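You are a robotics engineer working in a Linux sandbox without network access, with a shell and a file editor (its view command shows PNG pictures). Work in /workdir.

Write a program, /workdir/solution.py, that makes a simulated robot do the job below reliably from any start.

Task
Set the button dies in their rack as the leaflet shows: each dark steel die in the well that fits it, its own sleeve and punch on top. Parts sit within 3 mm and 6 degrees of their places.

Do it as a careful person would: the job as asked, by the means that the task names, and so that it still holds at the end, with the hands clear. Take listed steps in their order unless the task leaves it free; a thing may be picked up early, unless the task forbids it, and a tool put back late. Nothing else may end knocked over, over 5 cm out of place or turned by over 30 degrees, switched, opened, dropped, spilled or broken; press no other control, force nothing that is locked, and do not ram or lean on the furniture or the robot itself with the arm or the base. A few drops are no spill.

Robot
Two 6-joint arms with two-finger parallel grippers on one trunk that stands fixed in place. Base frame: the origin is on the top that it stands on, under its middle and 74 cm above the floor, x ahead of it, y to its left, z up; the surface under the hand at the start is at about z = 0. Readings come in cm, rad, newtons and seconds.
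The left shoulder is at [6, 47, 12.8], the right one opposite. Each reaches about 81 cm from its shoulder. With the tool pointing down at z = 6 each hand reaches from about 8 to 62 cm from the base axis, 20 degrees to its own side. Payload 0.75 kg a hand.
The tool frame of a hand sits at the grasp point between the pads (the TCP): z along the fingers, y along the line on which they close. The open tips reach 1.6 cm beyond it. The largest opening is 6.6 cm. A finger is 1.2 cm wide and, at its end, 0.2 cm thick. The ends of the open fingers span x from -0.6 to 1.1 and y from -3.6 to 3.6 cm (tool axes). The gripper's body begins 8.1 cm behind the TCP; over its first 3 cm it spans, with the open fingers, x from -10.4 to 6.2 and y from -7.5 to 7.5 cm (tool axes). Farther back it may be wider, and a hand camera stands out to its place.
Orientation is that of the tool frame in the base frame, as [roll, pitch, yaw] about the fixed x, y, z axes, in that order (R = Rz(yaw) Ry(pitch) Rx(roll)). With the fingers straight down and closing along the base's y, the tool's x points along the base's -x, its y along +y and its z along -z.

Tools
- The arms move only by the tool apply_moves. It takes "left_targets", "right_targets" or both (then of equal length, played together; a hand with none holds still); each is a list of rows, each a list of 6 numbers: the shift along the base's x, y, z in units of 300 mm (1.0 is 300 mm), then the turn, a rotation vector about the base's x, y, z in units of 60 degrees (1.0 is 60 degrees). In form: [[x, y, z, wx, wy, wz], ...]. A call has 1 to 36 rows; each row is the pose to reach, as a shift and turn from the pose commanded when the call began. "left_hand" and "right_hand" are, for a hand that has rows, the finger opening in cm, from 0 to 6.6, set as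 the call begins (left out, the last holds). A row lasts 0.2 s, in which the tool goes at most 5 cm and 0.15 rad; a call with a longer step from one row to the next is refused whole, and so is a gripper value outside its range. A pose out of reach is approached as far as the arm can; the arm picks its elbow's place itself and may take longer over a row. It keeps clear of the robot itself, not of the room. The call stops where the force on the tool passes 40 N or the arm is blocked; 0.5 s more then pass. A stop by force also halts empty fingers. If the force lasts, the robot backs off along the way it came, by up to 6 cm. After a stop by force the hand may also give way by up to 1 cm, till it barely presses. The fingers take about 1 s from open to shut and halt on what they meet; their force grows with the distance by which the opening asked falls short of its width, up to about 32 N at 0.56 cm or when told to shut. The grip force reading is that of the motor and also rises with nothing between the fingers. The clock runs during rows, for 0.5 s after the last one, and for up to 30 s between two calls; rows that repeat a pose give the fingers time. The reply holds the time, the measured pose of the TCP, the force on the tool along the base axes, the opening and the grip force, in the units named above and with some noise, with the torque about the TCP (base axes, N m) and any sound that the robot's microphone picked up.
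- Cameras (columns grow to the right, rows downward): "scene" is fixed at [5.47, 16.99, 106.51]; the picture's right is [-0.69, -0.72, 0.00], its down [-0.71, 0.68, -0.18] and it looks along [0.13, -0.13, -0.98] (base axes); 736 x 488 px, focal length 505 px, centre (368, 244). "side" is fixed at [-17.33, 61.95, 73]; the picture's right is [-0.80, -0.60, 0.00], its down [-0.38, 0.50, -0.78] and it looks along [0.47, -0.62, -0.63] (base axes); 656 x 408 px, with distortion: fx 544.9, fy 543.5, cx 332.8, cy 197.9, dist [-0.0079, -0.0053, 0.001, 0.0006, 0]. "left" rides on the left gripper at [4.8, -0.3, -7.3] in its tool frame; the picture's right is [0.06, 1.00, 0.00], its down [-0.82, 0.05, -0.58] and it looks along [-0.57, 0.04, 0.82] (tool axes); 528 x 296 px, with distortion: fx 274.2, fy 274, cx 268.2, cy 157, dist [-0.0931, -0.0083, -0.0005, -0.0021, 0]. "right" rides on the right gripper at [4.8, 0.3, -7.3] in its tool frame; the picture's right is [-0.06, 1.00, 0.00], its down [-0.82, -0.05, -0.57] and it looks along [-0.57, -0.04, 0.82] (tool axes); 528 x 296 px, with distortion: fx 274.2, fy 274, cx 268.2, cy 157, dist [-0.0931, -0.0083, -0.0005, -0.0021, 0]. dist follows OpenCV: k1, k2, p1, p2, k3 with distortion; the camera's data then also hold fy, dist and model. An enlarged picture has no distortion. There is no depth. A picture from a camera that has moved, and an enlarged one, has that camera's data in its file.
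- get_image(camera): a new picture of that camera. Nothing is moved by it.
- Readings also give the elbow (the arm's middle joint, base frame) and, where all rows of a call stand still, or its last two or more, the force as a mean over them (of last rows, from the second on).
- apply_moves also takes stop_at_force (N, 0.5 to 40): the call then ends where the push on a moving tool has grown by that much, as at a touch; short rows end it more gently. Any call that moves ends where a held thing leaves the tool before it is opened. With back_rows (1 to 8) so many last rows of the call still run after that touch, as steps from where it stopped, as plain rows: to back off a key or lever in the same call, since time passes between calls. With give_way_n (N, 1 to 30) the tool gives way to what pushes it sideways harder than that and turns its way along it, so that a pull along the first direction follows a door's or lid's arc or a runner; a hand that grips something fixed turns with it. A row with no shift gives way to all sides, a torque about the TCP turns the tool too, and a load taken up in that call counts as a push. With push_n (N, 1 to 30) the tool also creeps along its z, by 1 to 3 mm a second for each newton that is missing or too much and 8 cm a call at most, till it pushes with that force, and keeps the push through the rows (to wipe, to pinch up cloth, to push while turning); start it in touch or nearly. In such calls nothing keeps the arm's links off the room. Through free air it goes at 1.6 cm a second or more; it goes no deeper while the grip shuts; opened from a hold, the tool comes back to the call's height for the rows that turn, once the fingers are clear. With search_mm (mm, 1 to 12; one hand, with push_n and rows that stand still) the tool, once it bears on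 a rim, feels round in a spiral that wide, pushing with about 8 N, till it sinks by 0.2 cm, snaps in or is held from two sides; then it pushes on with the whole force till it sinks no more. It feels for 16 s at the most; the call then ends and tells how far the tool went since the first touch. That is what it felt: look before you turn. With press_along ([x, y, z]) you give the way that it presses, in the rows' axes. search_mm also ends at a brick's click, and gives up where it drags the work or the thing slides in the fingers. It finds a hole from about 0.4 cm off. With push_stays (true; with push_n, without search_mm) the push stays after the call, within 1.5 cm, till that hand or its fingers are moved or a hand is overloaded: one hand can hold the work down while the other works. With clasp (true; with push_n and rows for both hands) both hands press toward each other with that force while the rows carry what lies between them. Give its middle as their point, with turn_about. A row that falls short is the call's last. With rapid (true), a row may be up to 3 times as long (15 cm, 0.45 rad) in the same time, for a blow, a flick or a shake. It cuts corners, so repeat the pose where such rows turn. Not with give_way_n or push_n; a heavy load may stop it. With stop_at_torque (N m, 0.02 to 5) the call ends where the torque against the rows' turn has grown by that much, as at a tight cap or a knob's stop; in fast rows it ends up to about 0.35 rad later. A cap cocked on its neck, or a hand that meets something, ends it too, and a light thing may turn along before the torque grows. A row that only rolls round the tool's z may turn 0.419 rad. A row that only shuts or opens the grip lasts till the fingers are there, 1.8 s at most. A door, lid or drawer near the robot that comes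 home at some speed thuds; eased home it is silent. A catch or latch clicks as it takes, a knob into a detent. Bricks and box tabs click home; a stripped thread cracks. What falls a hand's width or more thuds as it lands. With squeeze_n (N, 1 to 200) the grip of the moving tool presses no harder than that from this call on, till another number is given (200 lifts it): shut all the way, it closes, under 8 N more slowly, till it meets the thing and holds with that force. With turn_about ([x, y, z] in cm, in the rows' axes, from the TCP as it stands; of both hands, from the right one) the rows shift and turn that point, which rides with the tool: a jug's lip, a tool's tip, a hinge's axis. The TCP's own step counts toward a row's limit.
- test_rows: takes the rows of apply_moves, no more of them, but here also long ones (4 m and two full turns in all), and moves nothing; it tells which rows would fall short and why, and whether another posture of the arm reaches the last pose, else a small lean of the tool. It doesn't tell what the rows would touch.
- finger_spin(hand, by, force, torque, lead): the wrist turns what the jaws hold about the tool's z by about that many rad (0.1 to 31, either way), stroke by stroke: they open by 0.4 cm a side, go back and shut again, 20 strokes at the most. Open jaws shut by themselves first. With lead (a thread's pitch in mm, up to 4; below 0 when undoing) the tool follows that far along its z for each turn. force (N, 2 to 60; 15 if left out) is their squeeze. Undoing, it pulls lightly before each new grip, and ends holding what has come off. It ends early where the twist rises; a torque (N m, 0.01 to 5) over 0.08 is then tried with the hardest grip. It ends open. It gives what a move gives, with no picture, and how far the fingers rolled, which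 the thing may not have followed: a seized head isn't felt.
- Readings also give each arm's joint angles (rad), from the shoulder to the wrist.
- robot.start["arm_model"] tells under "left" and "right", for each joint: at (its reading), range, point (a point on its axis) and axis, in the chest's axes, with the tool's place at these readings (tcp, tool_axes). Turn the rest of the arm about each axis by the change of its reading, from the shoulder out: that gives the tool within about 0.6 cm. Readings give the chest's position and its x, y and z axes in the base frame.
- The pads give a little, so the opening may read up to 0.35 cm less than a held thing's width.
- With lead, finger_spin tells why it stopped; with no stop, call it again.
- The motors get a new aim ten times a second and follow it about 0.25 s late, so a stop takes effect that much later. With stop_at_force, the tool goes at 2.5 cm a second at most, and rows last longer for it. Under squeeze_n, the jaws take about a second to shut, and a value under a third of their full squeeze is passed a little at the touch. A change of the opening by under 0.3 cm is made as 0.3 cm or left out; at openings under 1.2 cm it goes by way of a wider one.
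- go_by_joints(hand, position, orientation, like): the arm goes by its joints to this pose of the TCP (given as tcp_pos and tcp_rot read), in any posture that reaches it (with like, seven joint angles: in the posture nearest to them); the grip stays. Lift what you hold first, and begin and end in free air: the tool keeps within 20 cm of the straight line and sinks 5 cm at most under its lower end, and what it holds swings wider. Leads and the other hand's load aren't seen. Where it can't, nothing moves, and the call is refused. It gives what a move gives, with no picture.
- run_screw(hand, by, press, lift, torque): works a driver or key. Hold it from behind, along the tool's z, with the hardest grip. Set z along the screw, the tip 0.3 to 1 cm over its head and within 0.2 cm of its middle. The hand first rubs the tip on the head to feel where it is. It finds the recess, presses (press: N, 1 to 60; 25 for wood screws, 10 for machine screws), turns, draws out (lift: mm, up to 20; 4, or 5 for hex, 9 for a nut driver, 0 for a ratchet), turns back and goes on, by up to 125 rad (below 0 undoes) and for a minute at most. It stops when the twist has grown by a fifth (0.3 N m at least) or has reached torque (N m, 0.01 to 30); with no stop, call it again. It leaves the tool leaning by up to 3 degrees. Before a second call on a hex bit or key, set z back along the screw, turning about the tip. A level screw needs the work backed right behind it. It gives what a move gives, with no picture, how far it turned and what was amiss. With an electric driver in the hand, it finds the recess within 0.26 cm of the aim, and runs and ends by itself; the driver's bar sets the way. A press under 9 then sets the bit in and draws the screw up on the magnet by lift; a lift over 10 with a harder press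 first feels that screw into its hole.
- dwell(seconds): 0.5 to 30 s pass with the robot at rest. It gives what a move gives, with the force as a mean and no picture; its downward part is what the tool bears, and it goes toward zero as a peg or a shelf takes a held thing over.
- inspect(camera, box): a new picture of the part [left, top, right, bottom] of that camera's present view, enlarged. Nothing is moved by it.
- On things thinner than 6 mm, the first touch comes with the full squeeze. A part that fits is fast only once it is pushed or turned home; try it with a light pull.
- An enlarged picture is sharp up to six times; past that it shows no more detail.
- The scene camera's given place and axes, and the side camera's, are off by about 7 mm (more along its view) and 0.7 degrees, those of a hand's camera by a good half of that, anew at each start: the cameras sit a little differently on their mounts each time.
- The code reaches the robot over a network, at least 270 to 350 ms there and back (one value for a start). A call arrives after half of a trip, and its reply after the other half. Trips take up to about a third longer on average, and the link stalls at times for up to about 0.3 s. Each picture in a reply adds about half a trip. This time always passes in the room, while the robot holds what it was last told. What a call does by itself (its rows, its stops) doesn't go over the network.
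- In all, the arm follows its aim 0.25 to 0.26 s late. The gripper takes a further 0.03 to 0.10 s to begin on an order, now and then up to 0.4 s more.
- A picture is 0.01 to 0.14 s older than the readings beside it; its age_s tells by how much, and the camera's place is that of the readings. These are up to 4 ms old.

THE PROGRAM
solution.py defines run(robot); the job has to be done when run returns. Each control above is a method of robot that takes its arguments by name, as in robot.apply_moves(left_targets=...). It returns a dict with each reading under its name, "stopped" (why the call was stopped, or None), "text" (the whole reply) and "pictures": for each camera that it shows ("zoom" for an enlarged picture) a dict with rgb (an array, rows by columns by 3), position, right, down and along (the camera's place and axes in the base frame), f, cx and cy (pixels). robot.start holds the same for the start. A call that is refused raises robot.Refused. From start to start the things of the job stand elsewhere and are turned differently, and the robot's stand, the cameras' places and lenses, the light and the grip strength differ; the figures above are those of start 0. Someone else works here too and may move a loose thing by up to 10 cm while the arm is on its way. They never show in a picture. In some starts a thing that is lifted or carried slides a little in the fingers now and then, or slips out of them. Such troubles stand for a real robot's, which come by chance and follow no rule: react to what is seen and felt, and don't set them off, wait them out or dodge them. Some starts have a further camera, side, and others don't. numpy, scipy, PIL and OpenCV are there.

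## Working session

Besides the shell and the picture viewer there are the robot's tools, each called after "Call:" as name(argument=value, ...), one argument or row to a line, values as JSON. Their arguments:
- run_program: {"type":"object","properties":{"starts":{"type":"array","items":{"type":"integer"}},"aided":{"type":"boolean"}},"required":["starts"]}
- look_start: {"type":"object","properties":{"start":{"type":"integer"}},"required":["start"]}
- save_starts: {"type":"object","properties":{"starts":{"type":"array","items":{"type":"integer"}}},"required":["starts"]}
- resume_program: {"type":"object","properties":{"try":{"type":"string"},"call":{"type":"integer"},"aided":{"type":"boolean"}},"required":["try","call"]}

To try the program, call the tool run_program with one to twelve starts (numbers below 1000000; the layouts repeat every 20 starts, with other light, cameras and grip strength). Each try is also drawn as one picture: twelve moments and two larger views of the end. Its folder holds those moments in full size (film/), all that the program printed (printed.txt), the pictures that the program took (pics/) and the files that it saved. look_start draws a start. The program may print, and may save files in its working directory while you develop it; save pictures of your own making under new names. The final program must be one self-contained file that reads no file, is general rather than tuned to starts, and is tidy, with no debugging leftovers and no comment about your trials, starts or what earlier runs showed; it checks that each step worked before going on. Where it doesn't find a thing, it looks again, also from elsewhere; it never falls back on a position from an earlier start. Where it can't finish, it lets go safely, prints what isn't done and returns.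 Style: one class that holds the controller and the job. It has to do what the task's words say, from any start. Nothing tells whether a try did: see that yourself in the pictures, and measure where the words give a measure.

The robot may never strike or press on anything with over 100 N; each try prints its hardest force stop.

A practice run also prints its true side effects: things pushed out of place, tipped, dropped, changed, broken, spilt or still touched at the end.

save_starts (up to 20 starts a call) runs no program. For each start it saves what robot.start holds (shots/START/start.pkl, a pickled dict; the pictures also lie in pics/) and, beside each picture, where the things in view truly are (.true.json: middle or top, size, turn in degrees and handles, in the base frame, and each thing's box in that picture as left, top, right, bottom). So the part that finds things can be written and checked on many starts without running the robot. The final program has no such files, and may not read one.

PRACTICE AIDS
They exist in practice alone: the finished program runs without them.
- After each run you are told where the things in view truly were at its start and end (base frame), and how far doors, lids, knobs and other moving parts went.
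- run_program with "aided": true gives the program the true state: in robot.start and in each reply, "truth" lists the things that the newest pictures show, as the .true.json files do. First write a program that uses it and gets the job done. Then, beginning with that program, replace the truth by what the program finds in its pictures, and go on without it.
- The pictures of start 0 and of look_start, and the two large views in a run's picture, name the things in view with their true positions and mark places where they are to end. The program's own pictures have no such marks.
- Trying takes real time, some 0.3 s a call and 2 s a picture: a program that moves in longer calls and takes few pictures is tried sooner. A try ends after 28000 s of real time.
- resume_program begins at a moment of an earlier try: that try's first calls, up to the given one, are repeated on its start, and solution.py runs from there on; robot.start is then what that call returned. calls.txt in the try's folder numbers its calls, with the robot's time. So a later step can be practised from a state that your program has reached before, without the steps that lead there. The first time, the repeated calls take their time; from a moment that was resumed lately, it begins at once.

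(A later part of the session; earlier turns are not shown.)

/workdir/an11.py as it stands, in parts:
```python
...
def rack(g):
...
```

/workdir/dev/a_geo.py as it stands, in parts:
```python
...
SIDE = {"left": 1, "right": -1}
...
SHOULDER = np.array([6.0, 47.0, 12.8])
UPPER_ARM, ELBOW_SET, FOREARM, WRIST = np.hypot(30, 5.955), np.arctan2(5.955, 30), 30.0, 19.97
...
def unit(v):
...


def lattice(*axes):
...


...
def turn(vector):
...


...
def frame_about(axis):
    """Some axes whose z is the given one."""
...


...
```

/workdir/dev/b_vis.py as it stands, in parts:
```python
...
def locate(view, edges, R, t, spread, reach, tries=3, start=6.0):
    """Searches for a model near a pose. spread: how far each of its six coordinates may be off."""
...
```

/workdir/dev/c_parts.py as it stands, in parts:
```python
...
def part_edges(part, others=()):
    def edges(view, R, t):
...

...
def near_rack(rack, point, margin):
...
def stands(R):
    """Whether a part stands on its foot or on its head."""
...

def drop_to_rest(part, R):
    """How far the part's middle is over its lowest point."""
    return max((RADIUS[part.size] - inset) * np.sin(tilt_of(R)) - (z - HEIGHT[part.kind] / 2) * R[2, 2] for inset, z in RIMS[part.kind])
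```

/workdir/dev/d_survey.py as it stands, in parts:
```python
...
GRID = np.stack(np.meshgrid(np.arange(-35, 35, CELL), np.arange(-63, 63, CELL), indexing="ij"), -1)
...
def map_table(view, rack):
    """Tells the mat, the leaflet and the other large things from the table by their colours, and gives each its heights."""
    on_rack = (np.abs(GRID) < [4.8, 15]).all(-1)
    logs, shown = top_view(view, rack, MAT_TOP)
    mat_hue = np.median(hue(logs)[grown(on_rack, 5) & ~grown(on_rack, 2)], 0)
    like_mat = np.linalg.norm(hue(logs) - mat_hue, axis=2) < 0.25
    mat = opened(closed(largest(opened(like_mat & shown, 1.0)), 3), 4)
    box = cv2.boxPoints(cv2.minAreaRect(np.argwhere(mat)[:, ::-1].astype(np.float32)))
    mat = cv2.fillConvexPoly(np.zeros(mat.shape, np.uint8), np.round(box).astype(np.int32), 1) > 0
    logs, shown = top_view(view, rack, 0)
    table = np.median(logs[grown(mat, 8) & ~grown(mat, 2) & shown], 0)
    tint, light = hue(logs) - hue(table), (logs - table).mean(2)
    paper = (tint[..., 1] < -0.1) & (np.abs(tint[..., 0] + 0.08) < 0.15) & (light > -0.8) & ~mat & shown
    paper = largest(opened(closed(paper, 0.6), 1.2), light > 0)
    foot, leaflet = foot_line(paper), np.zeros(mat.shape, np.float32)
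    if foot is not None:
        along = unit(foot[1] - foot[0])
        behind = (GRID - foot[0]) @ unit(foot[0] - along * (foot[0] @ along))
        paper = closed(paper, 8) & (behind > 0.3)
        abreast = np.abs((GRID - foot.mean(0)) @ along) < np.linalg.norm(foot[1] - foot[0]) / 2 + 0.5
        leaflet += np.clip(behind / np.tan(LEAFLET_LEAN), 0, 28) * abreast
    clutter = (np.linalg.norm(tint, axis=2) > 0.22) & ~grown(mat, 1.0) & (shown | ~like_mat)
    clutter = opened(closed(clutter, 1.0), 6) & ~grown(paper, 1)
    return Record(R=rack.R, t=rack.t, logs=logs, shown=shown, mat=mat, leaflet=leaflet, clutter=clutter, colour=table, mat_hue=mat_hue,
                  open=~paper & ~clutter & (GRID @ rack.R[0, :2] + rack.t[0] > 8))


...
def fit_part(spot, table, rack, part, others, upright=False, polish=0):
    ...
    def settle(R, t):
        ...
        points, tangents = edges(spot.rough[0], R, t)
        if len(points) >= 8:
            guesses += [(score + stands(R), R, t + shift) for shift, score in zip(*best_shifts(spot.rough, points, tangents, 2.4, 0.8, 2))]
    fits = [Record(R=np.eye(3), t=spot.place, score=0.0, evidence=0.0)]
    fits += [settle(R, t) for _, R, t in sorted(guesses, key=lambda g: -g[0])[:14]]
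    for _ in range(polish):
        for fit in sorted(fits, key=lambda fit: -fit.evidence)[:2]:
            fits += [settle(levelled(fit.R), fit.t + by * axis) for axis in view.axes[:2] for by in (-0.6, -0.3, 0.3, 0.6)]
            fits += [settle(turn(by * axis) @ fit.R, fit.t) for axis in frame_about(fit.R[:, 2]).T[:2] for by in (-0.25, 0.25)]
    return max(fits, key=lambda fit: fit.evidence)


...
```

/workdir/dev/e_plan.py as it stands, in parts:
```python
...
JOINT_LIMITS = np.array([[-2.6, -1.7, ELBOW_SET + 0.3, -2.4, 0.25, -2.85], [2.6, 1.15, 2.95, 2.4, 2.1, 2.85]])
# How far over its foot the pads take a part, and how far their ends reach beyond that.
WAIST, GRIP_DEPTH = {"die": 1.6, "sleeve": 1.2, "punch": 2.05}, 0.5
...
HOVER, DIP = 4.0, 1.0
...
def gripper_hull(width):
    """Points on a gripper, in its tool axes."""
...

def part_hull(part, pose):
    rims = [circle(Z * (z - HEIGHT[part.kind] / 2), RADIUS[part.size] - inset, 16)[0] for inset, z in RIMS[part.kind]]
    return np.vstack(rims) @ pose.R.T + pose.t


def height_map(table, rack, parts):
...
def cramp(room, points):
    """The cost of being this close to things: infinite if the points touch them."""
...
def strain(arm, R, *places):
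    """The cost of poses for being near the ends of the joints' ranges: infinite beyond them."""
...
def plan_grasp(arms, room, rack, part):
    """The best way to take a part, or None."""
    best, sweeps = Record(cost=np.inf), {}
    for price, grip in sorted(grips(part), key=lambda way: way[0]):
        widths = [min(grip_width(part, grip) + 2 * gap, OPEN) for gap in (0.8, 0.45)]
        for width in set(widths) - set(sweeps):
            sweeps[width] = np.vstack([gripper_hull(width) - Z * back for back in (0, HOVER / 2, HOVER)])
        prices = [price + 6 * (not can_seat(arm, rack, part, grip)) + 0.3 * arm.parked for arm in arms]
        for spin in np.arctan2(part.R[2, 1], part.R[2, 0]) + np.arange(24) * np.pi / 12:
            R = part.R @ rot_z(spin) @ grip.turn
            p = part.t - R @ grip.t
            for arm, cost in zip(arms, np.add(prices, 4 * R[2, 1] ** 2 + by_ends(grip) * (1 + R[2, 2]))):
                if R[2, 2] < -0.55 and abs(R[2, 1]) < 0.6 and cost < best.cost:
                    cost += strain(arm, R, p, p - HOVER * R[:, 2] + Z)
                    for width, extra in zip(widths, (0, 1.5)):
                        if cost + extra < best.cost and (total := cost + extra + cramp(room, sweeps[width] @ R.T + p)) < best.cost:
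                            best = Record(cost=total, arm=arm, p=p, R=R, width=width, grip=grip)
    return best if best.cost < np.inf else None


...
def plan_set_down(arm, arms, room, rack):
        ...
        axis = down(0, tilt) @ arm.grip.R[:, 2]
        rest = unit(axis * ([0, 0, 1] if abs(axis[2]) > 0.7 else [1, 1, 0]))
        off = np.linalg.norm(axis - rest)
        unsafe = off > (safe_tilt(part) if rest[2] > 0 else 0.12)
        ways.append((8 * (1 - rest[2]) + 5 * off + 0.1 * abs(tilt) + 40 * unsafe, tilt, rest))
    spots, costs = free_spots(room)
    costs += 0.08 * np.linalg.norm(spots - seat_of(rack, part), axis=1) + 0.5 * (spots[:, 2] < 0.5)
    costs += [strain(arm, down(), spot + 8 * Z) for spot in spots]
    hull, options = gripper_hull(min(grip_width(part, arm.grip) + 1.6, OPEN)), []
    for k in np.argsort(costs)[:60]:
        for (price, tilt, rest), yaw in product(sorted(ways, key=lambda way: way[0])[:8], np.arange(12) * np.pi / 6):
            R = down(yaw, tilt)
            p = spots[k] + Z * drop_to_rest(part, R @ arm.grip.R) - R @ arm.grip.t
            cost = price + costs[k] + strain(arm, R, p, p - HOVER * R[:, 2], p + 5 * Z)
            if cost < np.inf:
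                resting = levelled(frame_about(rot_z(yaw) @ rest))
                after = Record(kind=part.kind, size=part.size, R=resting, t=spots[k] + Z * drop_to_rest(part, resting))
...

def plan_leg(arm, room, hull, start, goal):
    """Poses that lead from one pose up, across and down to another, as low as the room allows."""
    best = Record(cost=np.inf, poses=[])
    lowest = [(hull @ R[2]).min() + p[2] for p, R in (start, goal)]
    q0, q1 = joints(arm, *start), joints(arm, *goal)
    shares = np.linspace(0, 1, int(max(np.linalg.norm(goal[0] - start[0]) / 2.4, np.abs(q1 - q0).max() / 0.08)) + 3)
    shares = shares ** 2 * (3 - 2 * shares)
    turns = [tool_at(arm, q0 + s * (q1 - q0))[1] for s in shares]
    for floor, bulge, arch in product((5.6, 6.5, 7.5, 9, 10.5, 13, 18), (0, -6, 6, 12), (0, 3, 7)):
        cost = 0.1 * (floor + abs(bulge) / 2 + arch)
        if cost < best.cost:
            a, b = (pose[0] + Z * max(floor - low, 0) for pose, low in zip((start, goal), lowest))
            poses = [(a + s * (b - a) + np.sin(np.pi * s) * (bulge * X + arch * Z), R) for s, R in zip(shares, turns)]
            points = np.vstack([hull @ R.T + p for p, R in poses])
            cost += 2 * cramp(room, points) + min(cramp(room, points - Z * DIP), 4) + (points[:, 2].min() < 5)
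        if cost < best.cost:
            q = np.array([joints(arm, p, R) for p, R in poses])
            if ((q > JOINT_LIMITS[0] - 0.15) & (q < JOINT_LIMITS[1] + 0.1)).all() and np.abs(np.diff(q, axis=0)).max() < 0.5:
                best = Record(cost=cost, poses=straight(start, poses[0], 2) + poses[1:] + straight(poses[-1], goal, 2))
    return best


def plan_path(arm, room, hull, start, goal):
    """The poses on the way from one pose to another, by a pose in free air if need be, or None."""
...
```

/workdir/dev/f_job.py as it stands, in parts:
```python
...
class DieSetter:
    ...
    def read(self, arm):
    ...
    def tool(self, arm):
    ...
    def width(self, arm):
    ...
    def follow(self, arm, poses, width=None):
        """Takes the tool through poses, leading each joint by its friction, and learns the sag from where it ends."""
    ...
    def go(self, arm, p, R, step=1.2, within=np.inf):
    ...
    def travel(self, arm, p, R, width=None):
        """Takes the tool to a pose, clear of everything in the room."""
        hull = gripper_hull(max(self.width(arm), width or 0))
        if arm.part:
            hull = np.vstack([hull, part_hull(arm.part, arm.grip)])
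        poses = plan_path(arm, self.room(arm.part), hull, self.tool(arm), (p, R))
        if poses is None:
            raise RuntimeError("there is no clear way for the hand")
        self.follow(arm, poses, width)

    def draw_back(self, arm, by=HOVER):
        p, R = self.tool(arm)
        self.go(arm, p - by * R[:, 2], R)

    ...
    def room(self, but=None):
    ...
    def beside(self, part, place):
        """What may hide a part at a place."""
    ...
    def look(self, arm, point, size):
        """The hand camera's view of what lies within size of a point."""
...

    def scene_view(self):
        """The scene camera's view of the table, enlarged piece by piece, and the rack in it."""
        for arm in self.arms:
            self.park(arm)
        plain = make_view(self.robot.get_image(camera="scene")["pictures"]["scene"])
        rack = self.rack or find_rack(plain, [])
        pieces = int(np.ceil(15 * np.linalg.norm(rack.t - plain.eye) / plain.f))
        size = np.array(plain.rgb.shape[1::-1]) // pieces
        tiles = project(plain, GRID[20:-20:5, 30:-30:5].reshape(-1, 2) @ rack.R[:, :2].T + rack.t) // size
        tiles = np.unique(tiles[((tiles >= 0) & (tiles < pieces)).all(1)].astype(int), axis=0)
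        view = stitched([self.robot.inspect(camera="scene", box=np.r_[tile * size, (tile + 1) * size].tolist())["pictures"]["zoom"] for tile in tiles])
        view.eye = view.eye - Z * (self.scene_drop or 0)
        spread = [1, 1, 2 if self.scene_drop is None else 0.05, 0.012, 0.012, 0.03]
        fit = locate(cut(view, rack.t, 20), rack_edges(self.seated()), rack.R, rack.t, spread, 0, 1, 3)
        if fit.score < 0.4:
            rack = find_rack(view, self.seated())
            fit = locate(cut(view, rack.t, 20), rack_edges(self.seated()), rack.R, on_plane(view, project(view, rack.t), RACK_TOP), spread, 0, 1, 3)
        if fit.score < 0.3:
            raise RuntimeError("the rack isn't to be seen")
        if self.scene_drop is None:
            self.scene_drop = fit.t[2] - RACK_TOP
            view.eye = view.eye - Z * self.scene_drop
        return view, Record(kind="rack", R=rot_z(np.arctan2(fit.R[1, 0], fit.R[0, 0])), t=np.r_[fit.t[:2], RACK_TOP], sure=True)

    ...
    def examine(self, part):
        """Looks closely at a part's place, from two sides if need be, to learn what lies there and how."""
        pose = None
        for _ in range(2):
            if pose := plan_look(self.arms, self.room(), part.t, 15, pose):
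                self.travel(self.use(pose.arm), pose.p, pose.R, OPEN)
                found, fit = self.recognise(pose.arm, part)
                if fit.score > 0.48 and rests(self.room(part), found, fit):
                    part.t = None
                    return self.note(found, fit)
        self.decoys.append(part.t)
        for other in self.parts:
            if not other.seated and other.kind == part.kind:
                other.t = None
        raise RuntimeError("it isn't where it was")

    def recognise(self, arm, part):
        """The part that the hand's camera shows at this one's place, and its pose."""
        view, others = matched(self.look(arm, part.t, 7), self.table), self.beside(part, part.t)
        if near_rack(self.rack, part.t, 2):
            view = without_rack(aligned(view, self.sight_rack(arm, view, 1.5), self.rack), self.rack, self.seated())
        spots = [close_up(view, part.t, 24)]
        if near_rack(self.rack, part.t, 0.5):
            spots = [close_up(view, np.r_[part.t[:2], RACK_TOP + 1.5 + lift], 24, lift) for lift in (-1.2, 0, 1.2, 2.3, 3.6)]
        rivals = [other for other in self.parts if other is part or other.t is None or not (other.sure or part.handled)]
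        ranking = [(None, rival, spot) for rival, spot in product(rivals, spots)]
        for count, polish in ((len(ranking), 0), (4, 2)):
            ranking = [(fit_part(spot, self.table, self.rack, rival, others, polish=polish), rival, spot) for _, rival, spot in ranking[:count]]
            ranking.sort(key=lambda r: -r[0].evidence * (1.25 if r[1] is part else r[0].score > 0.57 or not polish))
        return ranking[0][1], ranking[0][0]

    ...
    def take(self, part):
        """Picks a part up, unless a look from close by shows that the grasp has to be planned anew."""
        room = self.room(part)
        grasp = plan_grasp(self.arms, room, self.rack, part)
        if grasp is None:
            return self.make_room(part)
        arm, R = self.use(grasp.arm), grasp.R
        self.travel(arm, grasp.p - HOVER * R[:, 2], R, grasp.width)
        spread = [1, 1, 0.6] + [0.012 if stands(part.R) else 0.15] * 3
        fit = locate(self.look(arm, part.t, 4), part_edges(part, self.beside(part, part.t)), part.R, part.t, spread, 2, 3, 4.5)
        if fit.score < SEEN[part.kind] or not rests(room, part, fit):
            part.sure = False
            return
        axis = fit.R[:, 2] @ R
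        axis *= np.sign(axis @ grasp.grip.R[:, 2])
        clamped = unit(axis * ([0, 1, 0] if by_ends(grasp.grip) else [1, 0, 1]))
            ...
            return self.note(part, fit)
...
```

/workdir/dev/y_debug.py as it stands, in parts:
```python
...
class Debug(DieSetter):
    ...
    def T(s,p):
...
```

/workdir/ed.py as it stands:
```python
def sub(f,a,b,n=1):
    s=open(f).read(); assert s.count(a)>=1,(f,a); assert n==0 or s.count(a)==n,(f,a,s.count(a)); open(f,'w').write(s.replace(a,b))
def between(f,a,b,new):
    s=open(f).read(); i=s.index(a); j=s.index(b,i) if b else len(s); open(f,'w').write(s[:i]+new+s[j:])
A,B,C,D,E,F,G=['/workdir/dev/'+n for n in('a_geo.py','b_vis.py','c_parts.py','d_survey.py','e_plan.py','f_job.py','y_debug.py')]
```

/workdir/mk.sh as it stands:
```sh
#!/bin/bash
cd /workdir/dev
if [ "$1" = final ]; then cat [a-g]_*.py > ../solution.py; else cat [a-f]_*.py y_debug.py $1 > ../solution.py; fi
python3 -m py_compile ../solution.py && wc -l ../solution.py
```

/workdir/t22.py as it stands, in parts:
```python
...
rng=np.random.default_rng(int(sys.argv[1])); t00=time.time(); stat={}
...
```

```bash
cd /workdir; cp -r dev dev_bak2; python3 - <<'E'
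from ed import *
sub(F,'''        spread = [1, 1, 0.6] + [0.012 if stands(part.R) else 0.15] * 3
        fit = locate(self.look(arm, part.t, 4), part_edges(part, self.beside(part, part.t)), part.R, part.t, spread, 2, 3, 4.5)
''','''        fit = self.sight_loose(arm, part)
''')
sub(F,'''    def scene_view(self):''','''    def sight_loose(self, arm, part):
        """Finds just how a part lies under the hand."""
        view, edges = self.look(arm, part.t, 4), part_edges(part, self.beside(part, part.t))
        level = stands(part.R) and not near_rack(self.rack, part.t, 0.5)
        spread = [1, 1, 0.6] + [0.012 if level else 0.15] * 3
        fits = [locate(view, edges, part.R, part.t, spread, 2, 3, 4.5)]
        if not level and fits[0].score < 0.7:
            fits += [locate(view, edges, R, part.t, spread, 2, 3, 4.5) for R in tipped(part.R, 0.2)]
        return max(fits, key=lambda fit: fit.score)

    def scene_view(self):''')
sub(C,'''def drop_to_rest(part, R):''','''def tipped(R, by):
    """A part's axes, tipped in each of four directions."""
    return [turn(way * by * axis) @ R for axis in frame_about(R[:, 2]).T[:2] for way in (-1, 1)]


def drop_to_rest(part, R):''')
sub(D,'''[settle(turn(by * axis) @ fit.R, fit.t) for axis in frame_about(fit.R[:, 2]).T[:2] for by in (-0.25, 0.25)]''','''[settle(R, fit.t) for R in tipped(fit.R, 0.25)]''')
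sub(D,'''(GRID @ rack.R[0, :2] + rack.t[0] > 8))''','''(np.abs(GRID @ rack.R[0, :2] + rack.t[0] - 34) < 26))''')
sub(F,'''        for count, polish in ((len(ranking), 0), (4, 2)):''','''        favour = 1.25 if part.handled or part.tries < 4 else 1
        for count, polish in ((len(ranking), 0), (4, 2)):''')
sub(F,'(1.25 if r[1] is part else','(favour if r[1] is part else')
# planner
sub(E,'''def part_hull(part, pose):''','''def approach_hull(width):
    """Points on a gripper all along its way in to a grasp."""
    return np.vstack([gripper_hull(width) - Z * back for back in (0, HOVER / 2, HOVER)])


def part_hull(part, pose):''')
sub(E,'''np.vstack([gripper_hull(width) - Z * back for back in (0, HOVER / 2, HOVER)])
        prices''','''approach_hull(width)
        prices''')
sub(E,'''hull, options = gripper_hull(min(''','''hull, options = approach_hull(min(''')
sub(E,'''def plan_leg(arm, room, hull, start, goal):''','''def drawn_in(arm, p, R):
    """A pose, moved toward the shoulder if the elbow would be nearly straight in it."""
    out = p - np.r_[arm.error[6:], 0] - R[:, 2] * WRIST - SHOULDER * [1, SIDE[arm.hand], 1]
    return p - unit(out * [1, 1, 0]) * max(np.linalg.norm(out) - STRETCH, 0), R


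def way_out(arm, room, hull, p, R):
    """The pose near by in which a hand that is hemmed in has the most room."""
    def cost(shift):
        half, whole = (cramp(room, hull @ R.T + p + share * shift) for share in (0.5, 1))
        return min(half, 20) + min(whole, 40) + min(strain(arm, R, p + shift), 10) + 0.1 * np.linalg.norm(shift)
    return p + min(lattice([0, -3, 3, -6, 6], [0, -3, 3, -6, 6], [0, 3]), key=cost), R


def plan_leg(arm, room, hull, start, goal):''')
sub(E,'''poses = [(a + s * (b - a) + np.sin(np.pi * s) * (bulge * X + arch * Z), R) for s, R in zip(shares, turns)]''','''poses = [drawn_in(arm, a + s * (b - a) + np.sin(np.pi * s) * (bulge * X + arch * Z), R) for s, R in zip(shares, turns)]''')
sub(E,'''# How far over its foot the pads''','''# The farthest that a wrist travels from its shoulder.
STRETCH = 59.5
# How far over its foot the pads''')
sub(F,'''        poses = plan_path(arm, self.room(arm.part), hull, self.tool(arm), (p, R))
        if poses is None:
            raise RuntimeError("there is no clear way for the hand")
        self.follow(arm, poses, width)
''','''        room = self.room(arm.part)
        poses = plan_path(arm, room, hull, self.tool(arm), (p, R))
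        if poses is None:
            self.go(arm, *way_out(arm, room, hull, *self.tool(arm)))
            raise RuntimeError("there is no clear way for the hand")
        self.follow(arm, poses, width)
''')
sub(F,'''            p, R = self.tool(arm)
            if self.table and cramp(self.room(arm.part), (gripper_hull(self.width(arm)) + 2 * Z) @ R.T + p):''','''            (p, R), hull = self.tool(arm), gripper_hull(self.width(arm))
            if self.table and cramp(self.room(arm.part), (hull[hull[:, 2] > -3] + 2 * Z) @ R.T + p):''')
E
cat t22.py
```

```text
from lib import *
cv2.setNumThreads(1)
def mkarms(): return [Record(hand=h,eye=np.array([4.8,0,-7.3]),error=np.zeros(8),parked=False) for h in SIDE]
rng=np.random.default_rng(int(sys.argv[1])); t00=time.time(); stat={}
while time.time()-t00<float(sys.argv[2]):
    n=rng.integers(20); rack,tb,parts,T=pickle.load(open(f'cache/w{n}.pkl','rb')); arms=mkarms(); out=[]
    parts.sort(key=lambda p:(KINDS.index(p.kind),rng.random())); k=rng.integers(15); part=parts[k]
    for p in parts[:k]: p.R,p.t=np.eye(3),seat_of(rack,p)
    room=height_map(tb,rack,[p for p in parts if p is not part]); mode=rng.choice(['table','beside','rack'])
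    for _ in range(200):
        R=rot_z(rng.random()*7)@rot_y(rng.choice([0,np.pi,np.pi/2,np.pi/2])); R=levelled(R)
        if part.kind=='sleeve' and R[2,2]<-.5: R=np.eye(3)
        xy=rack.t[:2]+rng.uniform(-1,1,2)*{'table':[16,42],'beside':[7,17],'rack':[3.5,13.5]}[mode]
        pts=part_hull(part,Record(R=R,t=np.r_[xy,0])); h=room.heights[table_cell(tb,pts)]
        if mode=='rack': t=np.r_[xy,(h-pts[:,2]).max()]; break
        t=np.r_[xy,h.min()+drop_to_rest(part,R)]
        if h.max()<1.3 and (h-pts[:,2]-t[2]).max()<.05: break
    part.R,part.t=R,t; msg=f'{n} {mode} {part.kind}{part.size}({t[0]-rack.t[0]:.1f},{t[1]-rack.t[1]:.1f},{t[2]:.1f}|{np.degrees(tilt_of(R)):.0f})'; res='LOOP'
    if not plan_look(arms,height_map(tb,rack,parts),t,15): msg+=' NOLOOK'; print(msg)
    for step in range(5):
        g=plan_grasp(arms,room,rack,part)
        if not g: res='NOGRASP'; msg+=' loose near %d'%sum(np.linalg.norm(p.t-part.t)<7 for p in parts[k+1:]); break
        a=g.arm; a.part=part; a.grip=g.grip
        msg+=f' {a.hand[0]}:sl{np.degrees(slant_of(g.grip)):.0f}{"E" if by_ends(g.grip) else ""} c{g.cost:.0f}'
        park=(np.array([22,61*SIDE[a.hand],27.]),down(.7*SIDE[a.hand])); hov=(g.p-4*g.R[:,2],g.R)
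        if not plan_path(a,height_map(tb,rack,parts),gripper_hull(g.width),park,hov): res='NOPATH1'; break
        hull=np.vstack([gripper_hull(grip_width(part,g.grip)),part_hull(part,g.grip)]); hov=(g.p+1.5*Z-2.5*g.R[:,2],g.R)
        if can_seat(a,rack,part,g.grip):
            res=f'ok{step}' if plan_path(a,room,hull,hov,seat_pose(a,rack,part,g.grip,2)) else 'NOPATH2'; break
        sd=plan_set_down(a,arms,room,rack)
        if not sd: res='NOSET'; break
        if not plan_path(a,room,hull,hov,(sd.p+2.5*Z,sd.R)): res='NOPATH3'; break
        part.R,part.t=sd.after.R,sd.after.t; msg+=f' >({part.t[0]:.0f},{part.t[1]:.0f},{np.degrees(tilt_of(part.R)):.0f}|{np.degrees(tilt_of(sd.R@g.grip.R)):.0f})'
    stat[str(mode),res]=stat.get((str(mode),res),0)+1
    if res[:2]!='ok' or step>2: print(res,msg,flush=True)
print(sorted(stat.items()))
```

```bash
cd /workdir; python3 - <<'E'
from ed import *
between(F,'''        poses = plan_path(arm, room, hull, self.tool(arm), (p, R))''','''
    def draw_back''','''        for _ in range(2):
            if poses := plan_path(arm, room, hull, self.tool(arm), (p, R)):
                return self.follow(arm, poses, width)
            self.go(arm, *way_out(arm, room, hull, *self.tool(arm)))
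        raise RuntimeError("there is no clear way for the hand")
''')
s=open('t22.py').read()
s=s.replace("""        part.R,part.t=sd.after.R,sd.after.t; msg+=""","""        part.R,part.t=sd.after.R,sd.after.t; back=(sd.p-4*sd.R[:,2]+rng.normal(0,.3,3),sd.R); r2=height_map(tb,rack,parts); h2=gripper_hull(5.3)
        if not plan_path(a,r2,h2,back,park):
            print('hemmed',msg)
            if not plan_path(a,r2,h2,way_out(a,r2,h2,*back),park): res='NOPATH4'; break
        msg+=""").replace("error=np.zeros(8)","error=np.r_[rng.normal(0,.01,6),rng.normal(0,1,2)]").replace("def mkarms","rng=np.random.default_rng(int(sys.argv[1]))\ndef mkarms")
open('t22.py','w').write(s)
E
(python3 t22.py 11 420 > o0.txt 2>&1 &); python3 t22.py 12 420 > o1.txt 2>&1; sleep 15; cat o0.txt o1.txt | cut -c1-260
```

```text
Traceback (most recent call last):
  File "/workdir/t22.py", line 10, in <module>
    room=height_map(tb,rack,[p for p in parts if p is not part]); mode=rng.choice(['table','beside','rack'])
  File "/workdir/dev/e_plan.py", line 52, in height_map
    heights = np.max([MAT_TOP * table.mat, 11 * table.clutter, table.leaflet], 0).astype(np.float32)
              ~~~~~~^^^^^^^^^^^^^^^^^^^^^^^^^^^^^^^^^^^^^^^^^^^^^^^^^^^^^^^^^^^^^
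ValueError: setting an array element with a sequence. The requested array has an inhomogeneous shape after 1 dimensions. The detected shape was (3,) + inhomogeneous part.
Traceback (most recent call last):
  File "/workdir/t22.py", line 10, in <module>
    room=height_map(tb,rack,[p for p in parts if p is not part]); mode=rng.choice(['table','beside','rack'])
  File "/workdir/dev/e_plan.py", line 52, in height_map
    heights = np.max([MAT_TOP * table.mat, 11 * table.clutter, table.leaflet], 0).astype(np.float32)
              ~~~~~~^^^^^^^^^^^^^^^^^^^^^^^^^^^^^^^^^^^^^^^^^^^^^^^^^^^^^^^^^^^^^
ValueError: setting an array element with a sequence. The requested array has an inhomogeneous shape after 1 dimensions. The detected shape was (3,) + inhomogeneous part.
```

```bash
cd /workdir; grep -l "cache/w" *.py; ls cache | head -50 | tr '\n' ' '; cat t5.py; cat t9.py | head -12
```

```text
t10.py
t11.py
t12.py
t22.py
t25.py
t26.py
t8.py
t9.py
cs0.pkl cs1.pkl ex_a.pkl tb_016_start10.pkl tb_017_start100.pkl tb_017_start101.pkl tb_017_start102.pkl tb_017_start103.pkl tb_017_start104.pkl tb_017_start105.pkl tb_017_start106.pkl tb_017_start107.pkl tb_017_start108.pkl tb_017_start109.pkl tb_017_start111.pkl tb_017_start112.pkl w0.pkl w1.pkl w10.pkl w11.pkl w12.pkl w13.pkl w14.pkl w15.pkl w16.pkl w17.pkl w18.pkl w19.pkl w2.pkl w3.pkl w4.pkl w5.pkl w6.pkl w7.pkl w8.pkl w9.pkl from lib import *
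ims=[]; cv2.setNumThreads(1)
SV={**{int(d.split('start')[1][:2]):d for d in sorted(glob.glob('runs/014_start*/survey.pkl'))},**surveys()}
if len(sys.argv)>2: SV={k:SV[k] for k in eval(sys.argv[2])}
for st,d in list(SV.items())[int(sys.argv[1])::2]:
    D=pickle.load(open(d,'rb')); v=stitched(D['tiles']); t0=time.time(); f=find_rack(make_view(D["plain"]),[])
    f2=locate(cut(v,f.t,20),rack_edges(),f.R,f.t,[1,1,2,.012,.012,.03],0,1,3); c=rack_truth(D['truth'])
    v.eye=v.eye+Z*(RACK_TOP-f2.t[2]); rack=Record(kind="rack",R=rot_z(np.arctan2(f2.R[1,0],f2.R[0,0])),t=np.r_[f2.t[:2],RACK_TOP])
    tb=map_table(v,rack); t1=time.time()
    parts=[Record(kind=k,size=i,R=None,t=None,n=n,seated=False) for n,(k,i) in NAMES.items()]; identify(v,tb,rack,parts,[],(.48,.36),False); msg=[]; E=[]
    for p in parts:
        T=D['truth'][p.n]
        if p.t is None: msg.append(f'MISSING {p.kind}{p.size}/{T["tilt"]}'); continue
        err=np.linalg.norm(((p.t-rack.t)@rack.R+c-T['centre'])[:2]); tl=np.degrees(tilt_of(p.R)); E.append(err)
        if err>.8 or abs(tl-T['tilt'])>12: msg.append(f'WRONG {p.kind}{p.size} d{err:.1f} tilt{tl:.0f}/{T["tilt"]} ')
        elif T['tilt']: msg.append(f'{p.kind}{p.size} ')
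    print(st,'t%.0f'%(time.time()-t1),'maxerr %.2f'%max(E),*msg,flush=True)
from lib import *
cv2.setNumThreads(1)
def mkarms(): return [Record(hand=h,eye=np.array([4.8,0,-7.3]),error=np.zeros(8),parked=False) for h in SIDE]
for n in eval(sys.argv[1]):
    rack,tb,parts,T=pickle.load(open(f'cache/w{n}.pkl','rb')); arms=mkarms(); t0=time.time(); out=[]; relays=0
    parts.sort(key=lambda p:(KINDS.index(p.kind),p.size))
    for p in parts:
        if tilt_of(p.R)<.1: p.R=np.eye(3)
    for part in parts:
        msg=f'{part.kind}{part.size}({part.t[0]:.0f},{part.t[1]:.0f},{np.degrees(tilt_of(part.R)):.0f})'; show=False
        for step in range(5):
            room=height_map(tb,rack,[p for p in parts if p is not part]); g=plan_grasp(arms,room,rack,part)
```

```bash
cd /workdir; cat t8.py | head -30
```

```text
from lib import *
cv2.setNumThreads(1)
out={}
for st,d in list(surveys().items())[int(sys.argv[1])::2]:
    D=pickle.load(open(d,'rb')); v=stitched(D['tiles']); f=find_rack(make_view(D["plain"]),[])
    f2=locate(cut(v,f.t,20),rack_edges(),f.R,f.t,[1,1,2,.012,.012,.03],0,1,3); c=rack_truth(D['truth'])
    v.eye=v.eye+Z*(RACK_TOP-f2.t[2])+np.r_[(c-f2.t)[:2],0]; rack=Record(kind="rack",R=rot_z(np.arctan2(f2.R[1,0],f2.R[0,0])),t=np.r_[c[:2],RACK_TOP])
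    tb=map_table(v,rack)
    parts=[Record(kind=k,size=i,R=None,t=None,n=n) for n,(k,i) in NAMES.items()]; identify(v,tb,rack,parts,[],False)
    pickle.dump((rack,tb,parts,D['truth']),open(f'cache/w{st-20}.pkl','wb'))
```

```bash
cd /workdir; sed -i 's/t=None,n=n)/t=None,n=n,seated=False)/; s/parts,\[\],False)/parts,[],(.48,.36),False)/' t8.py; (python3 t8.py 0 > o0.txt 2>&1; python3 t22.py 11 300 >> o0.txt 2>&1 ) & python3 t8.py 1 > o1.txt 2>&1; sleep 20; python3 t22.py 12 280 >> o1.txt 2>&1; wait; cat o0.txt o1.txt | cut -c1-260
```

```text
Still running in the background as job /tmp/bash_jobs.1000/0db9ac35ef8b (pid 8625).
```

```bash
cat /tmp/bash_jobs.1000/0db9ac35ef8b/stdout; cd /workdir; ./mk.sh
```

```text
ok3 11 rack punch2(-0.3,-7.7,9.8|180) r:sl-130 c25 >(35,-12,90|90) r:sl-50 c9 >(43,-10,0|0) r:sl0 c6 >(26,4,0|0) l:sl0 c0
NOGRASP 3 beside punch0(6.2,4.5,2.3|90) loose near 0
ok3 10 beside die1(-6.1,-1.9,2.9|180) r:sl-155 c30 >(21,-7,180|178) r:sl-130 c25 >(21,-19,90|90) r:sl35 c8 >(21,-7,0|0) l:sl0 c0
ok3 16 beside punch2(6.6,-2.9,2.6|180) r:sl160 c34 >(26,-3,180|180) r:sl-135 c29 >(26,-17,90|90) r:sl35 c8 >(26,-3,0|0) l:sl0 c0
[(('beside', 'NOGRASP'), 1), (('beside', 'ok0'), 8), (('beside', 'ok1'), 11), (('beside', 'ok2'), 9), (('beside', 'ok3'), 2), (('rack', 'ok0'), 8), (('rack', 'ok1'), 11), (('rack', 'ok2'), 8), (('rack', 'ok3'), 1), (('table', 'ok0'), 11), (('table', 'ok1'), 15
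ok3 18 beside punch0(6.7,8.3,2.6|180) l:sl155 c33 >(35,18,180|175) l:sl-135 c29 >(29,18,90|90) l:sl40 c8 >(29,18,0|0) l:sl0 c0
ok3 14 beside die2(6.0,-9.4,2.9|180) r:sl-160 c30 >(26,4,180|179) l:sl-130 c25 >(26,-1,90|90) r:sl35 c8 >(26,-2,0|0) l:sl0 c0
NOGRASP 0 table die2(-8.4,-40.1,1.8|90) loose near 0
[(('beside', 'ok0'), 3), (('beside', 'ok1'), 5), (('beside', 'ok2'), 8), (('beside', 'ok3'), 2), (('rack', 'ok0'), 7), (('rack', 'ok1'), 14), (('rack', 'ok2'), 5), (('table', 'NOGRASP'), 1), (('table', 'ok0'), 11), (('table', 'ok1'), 19), (('table', 'ok2'), 9)
1551 ../solution.py
```

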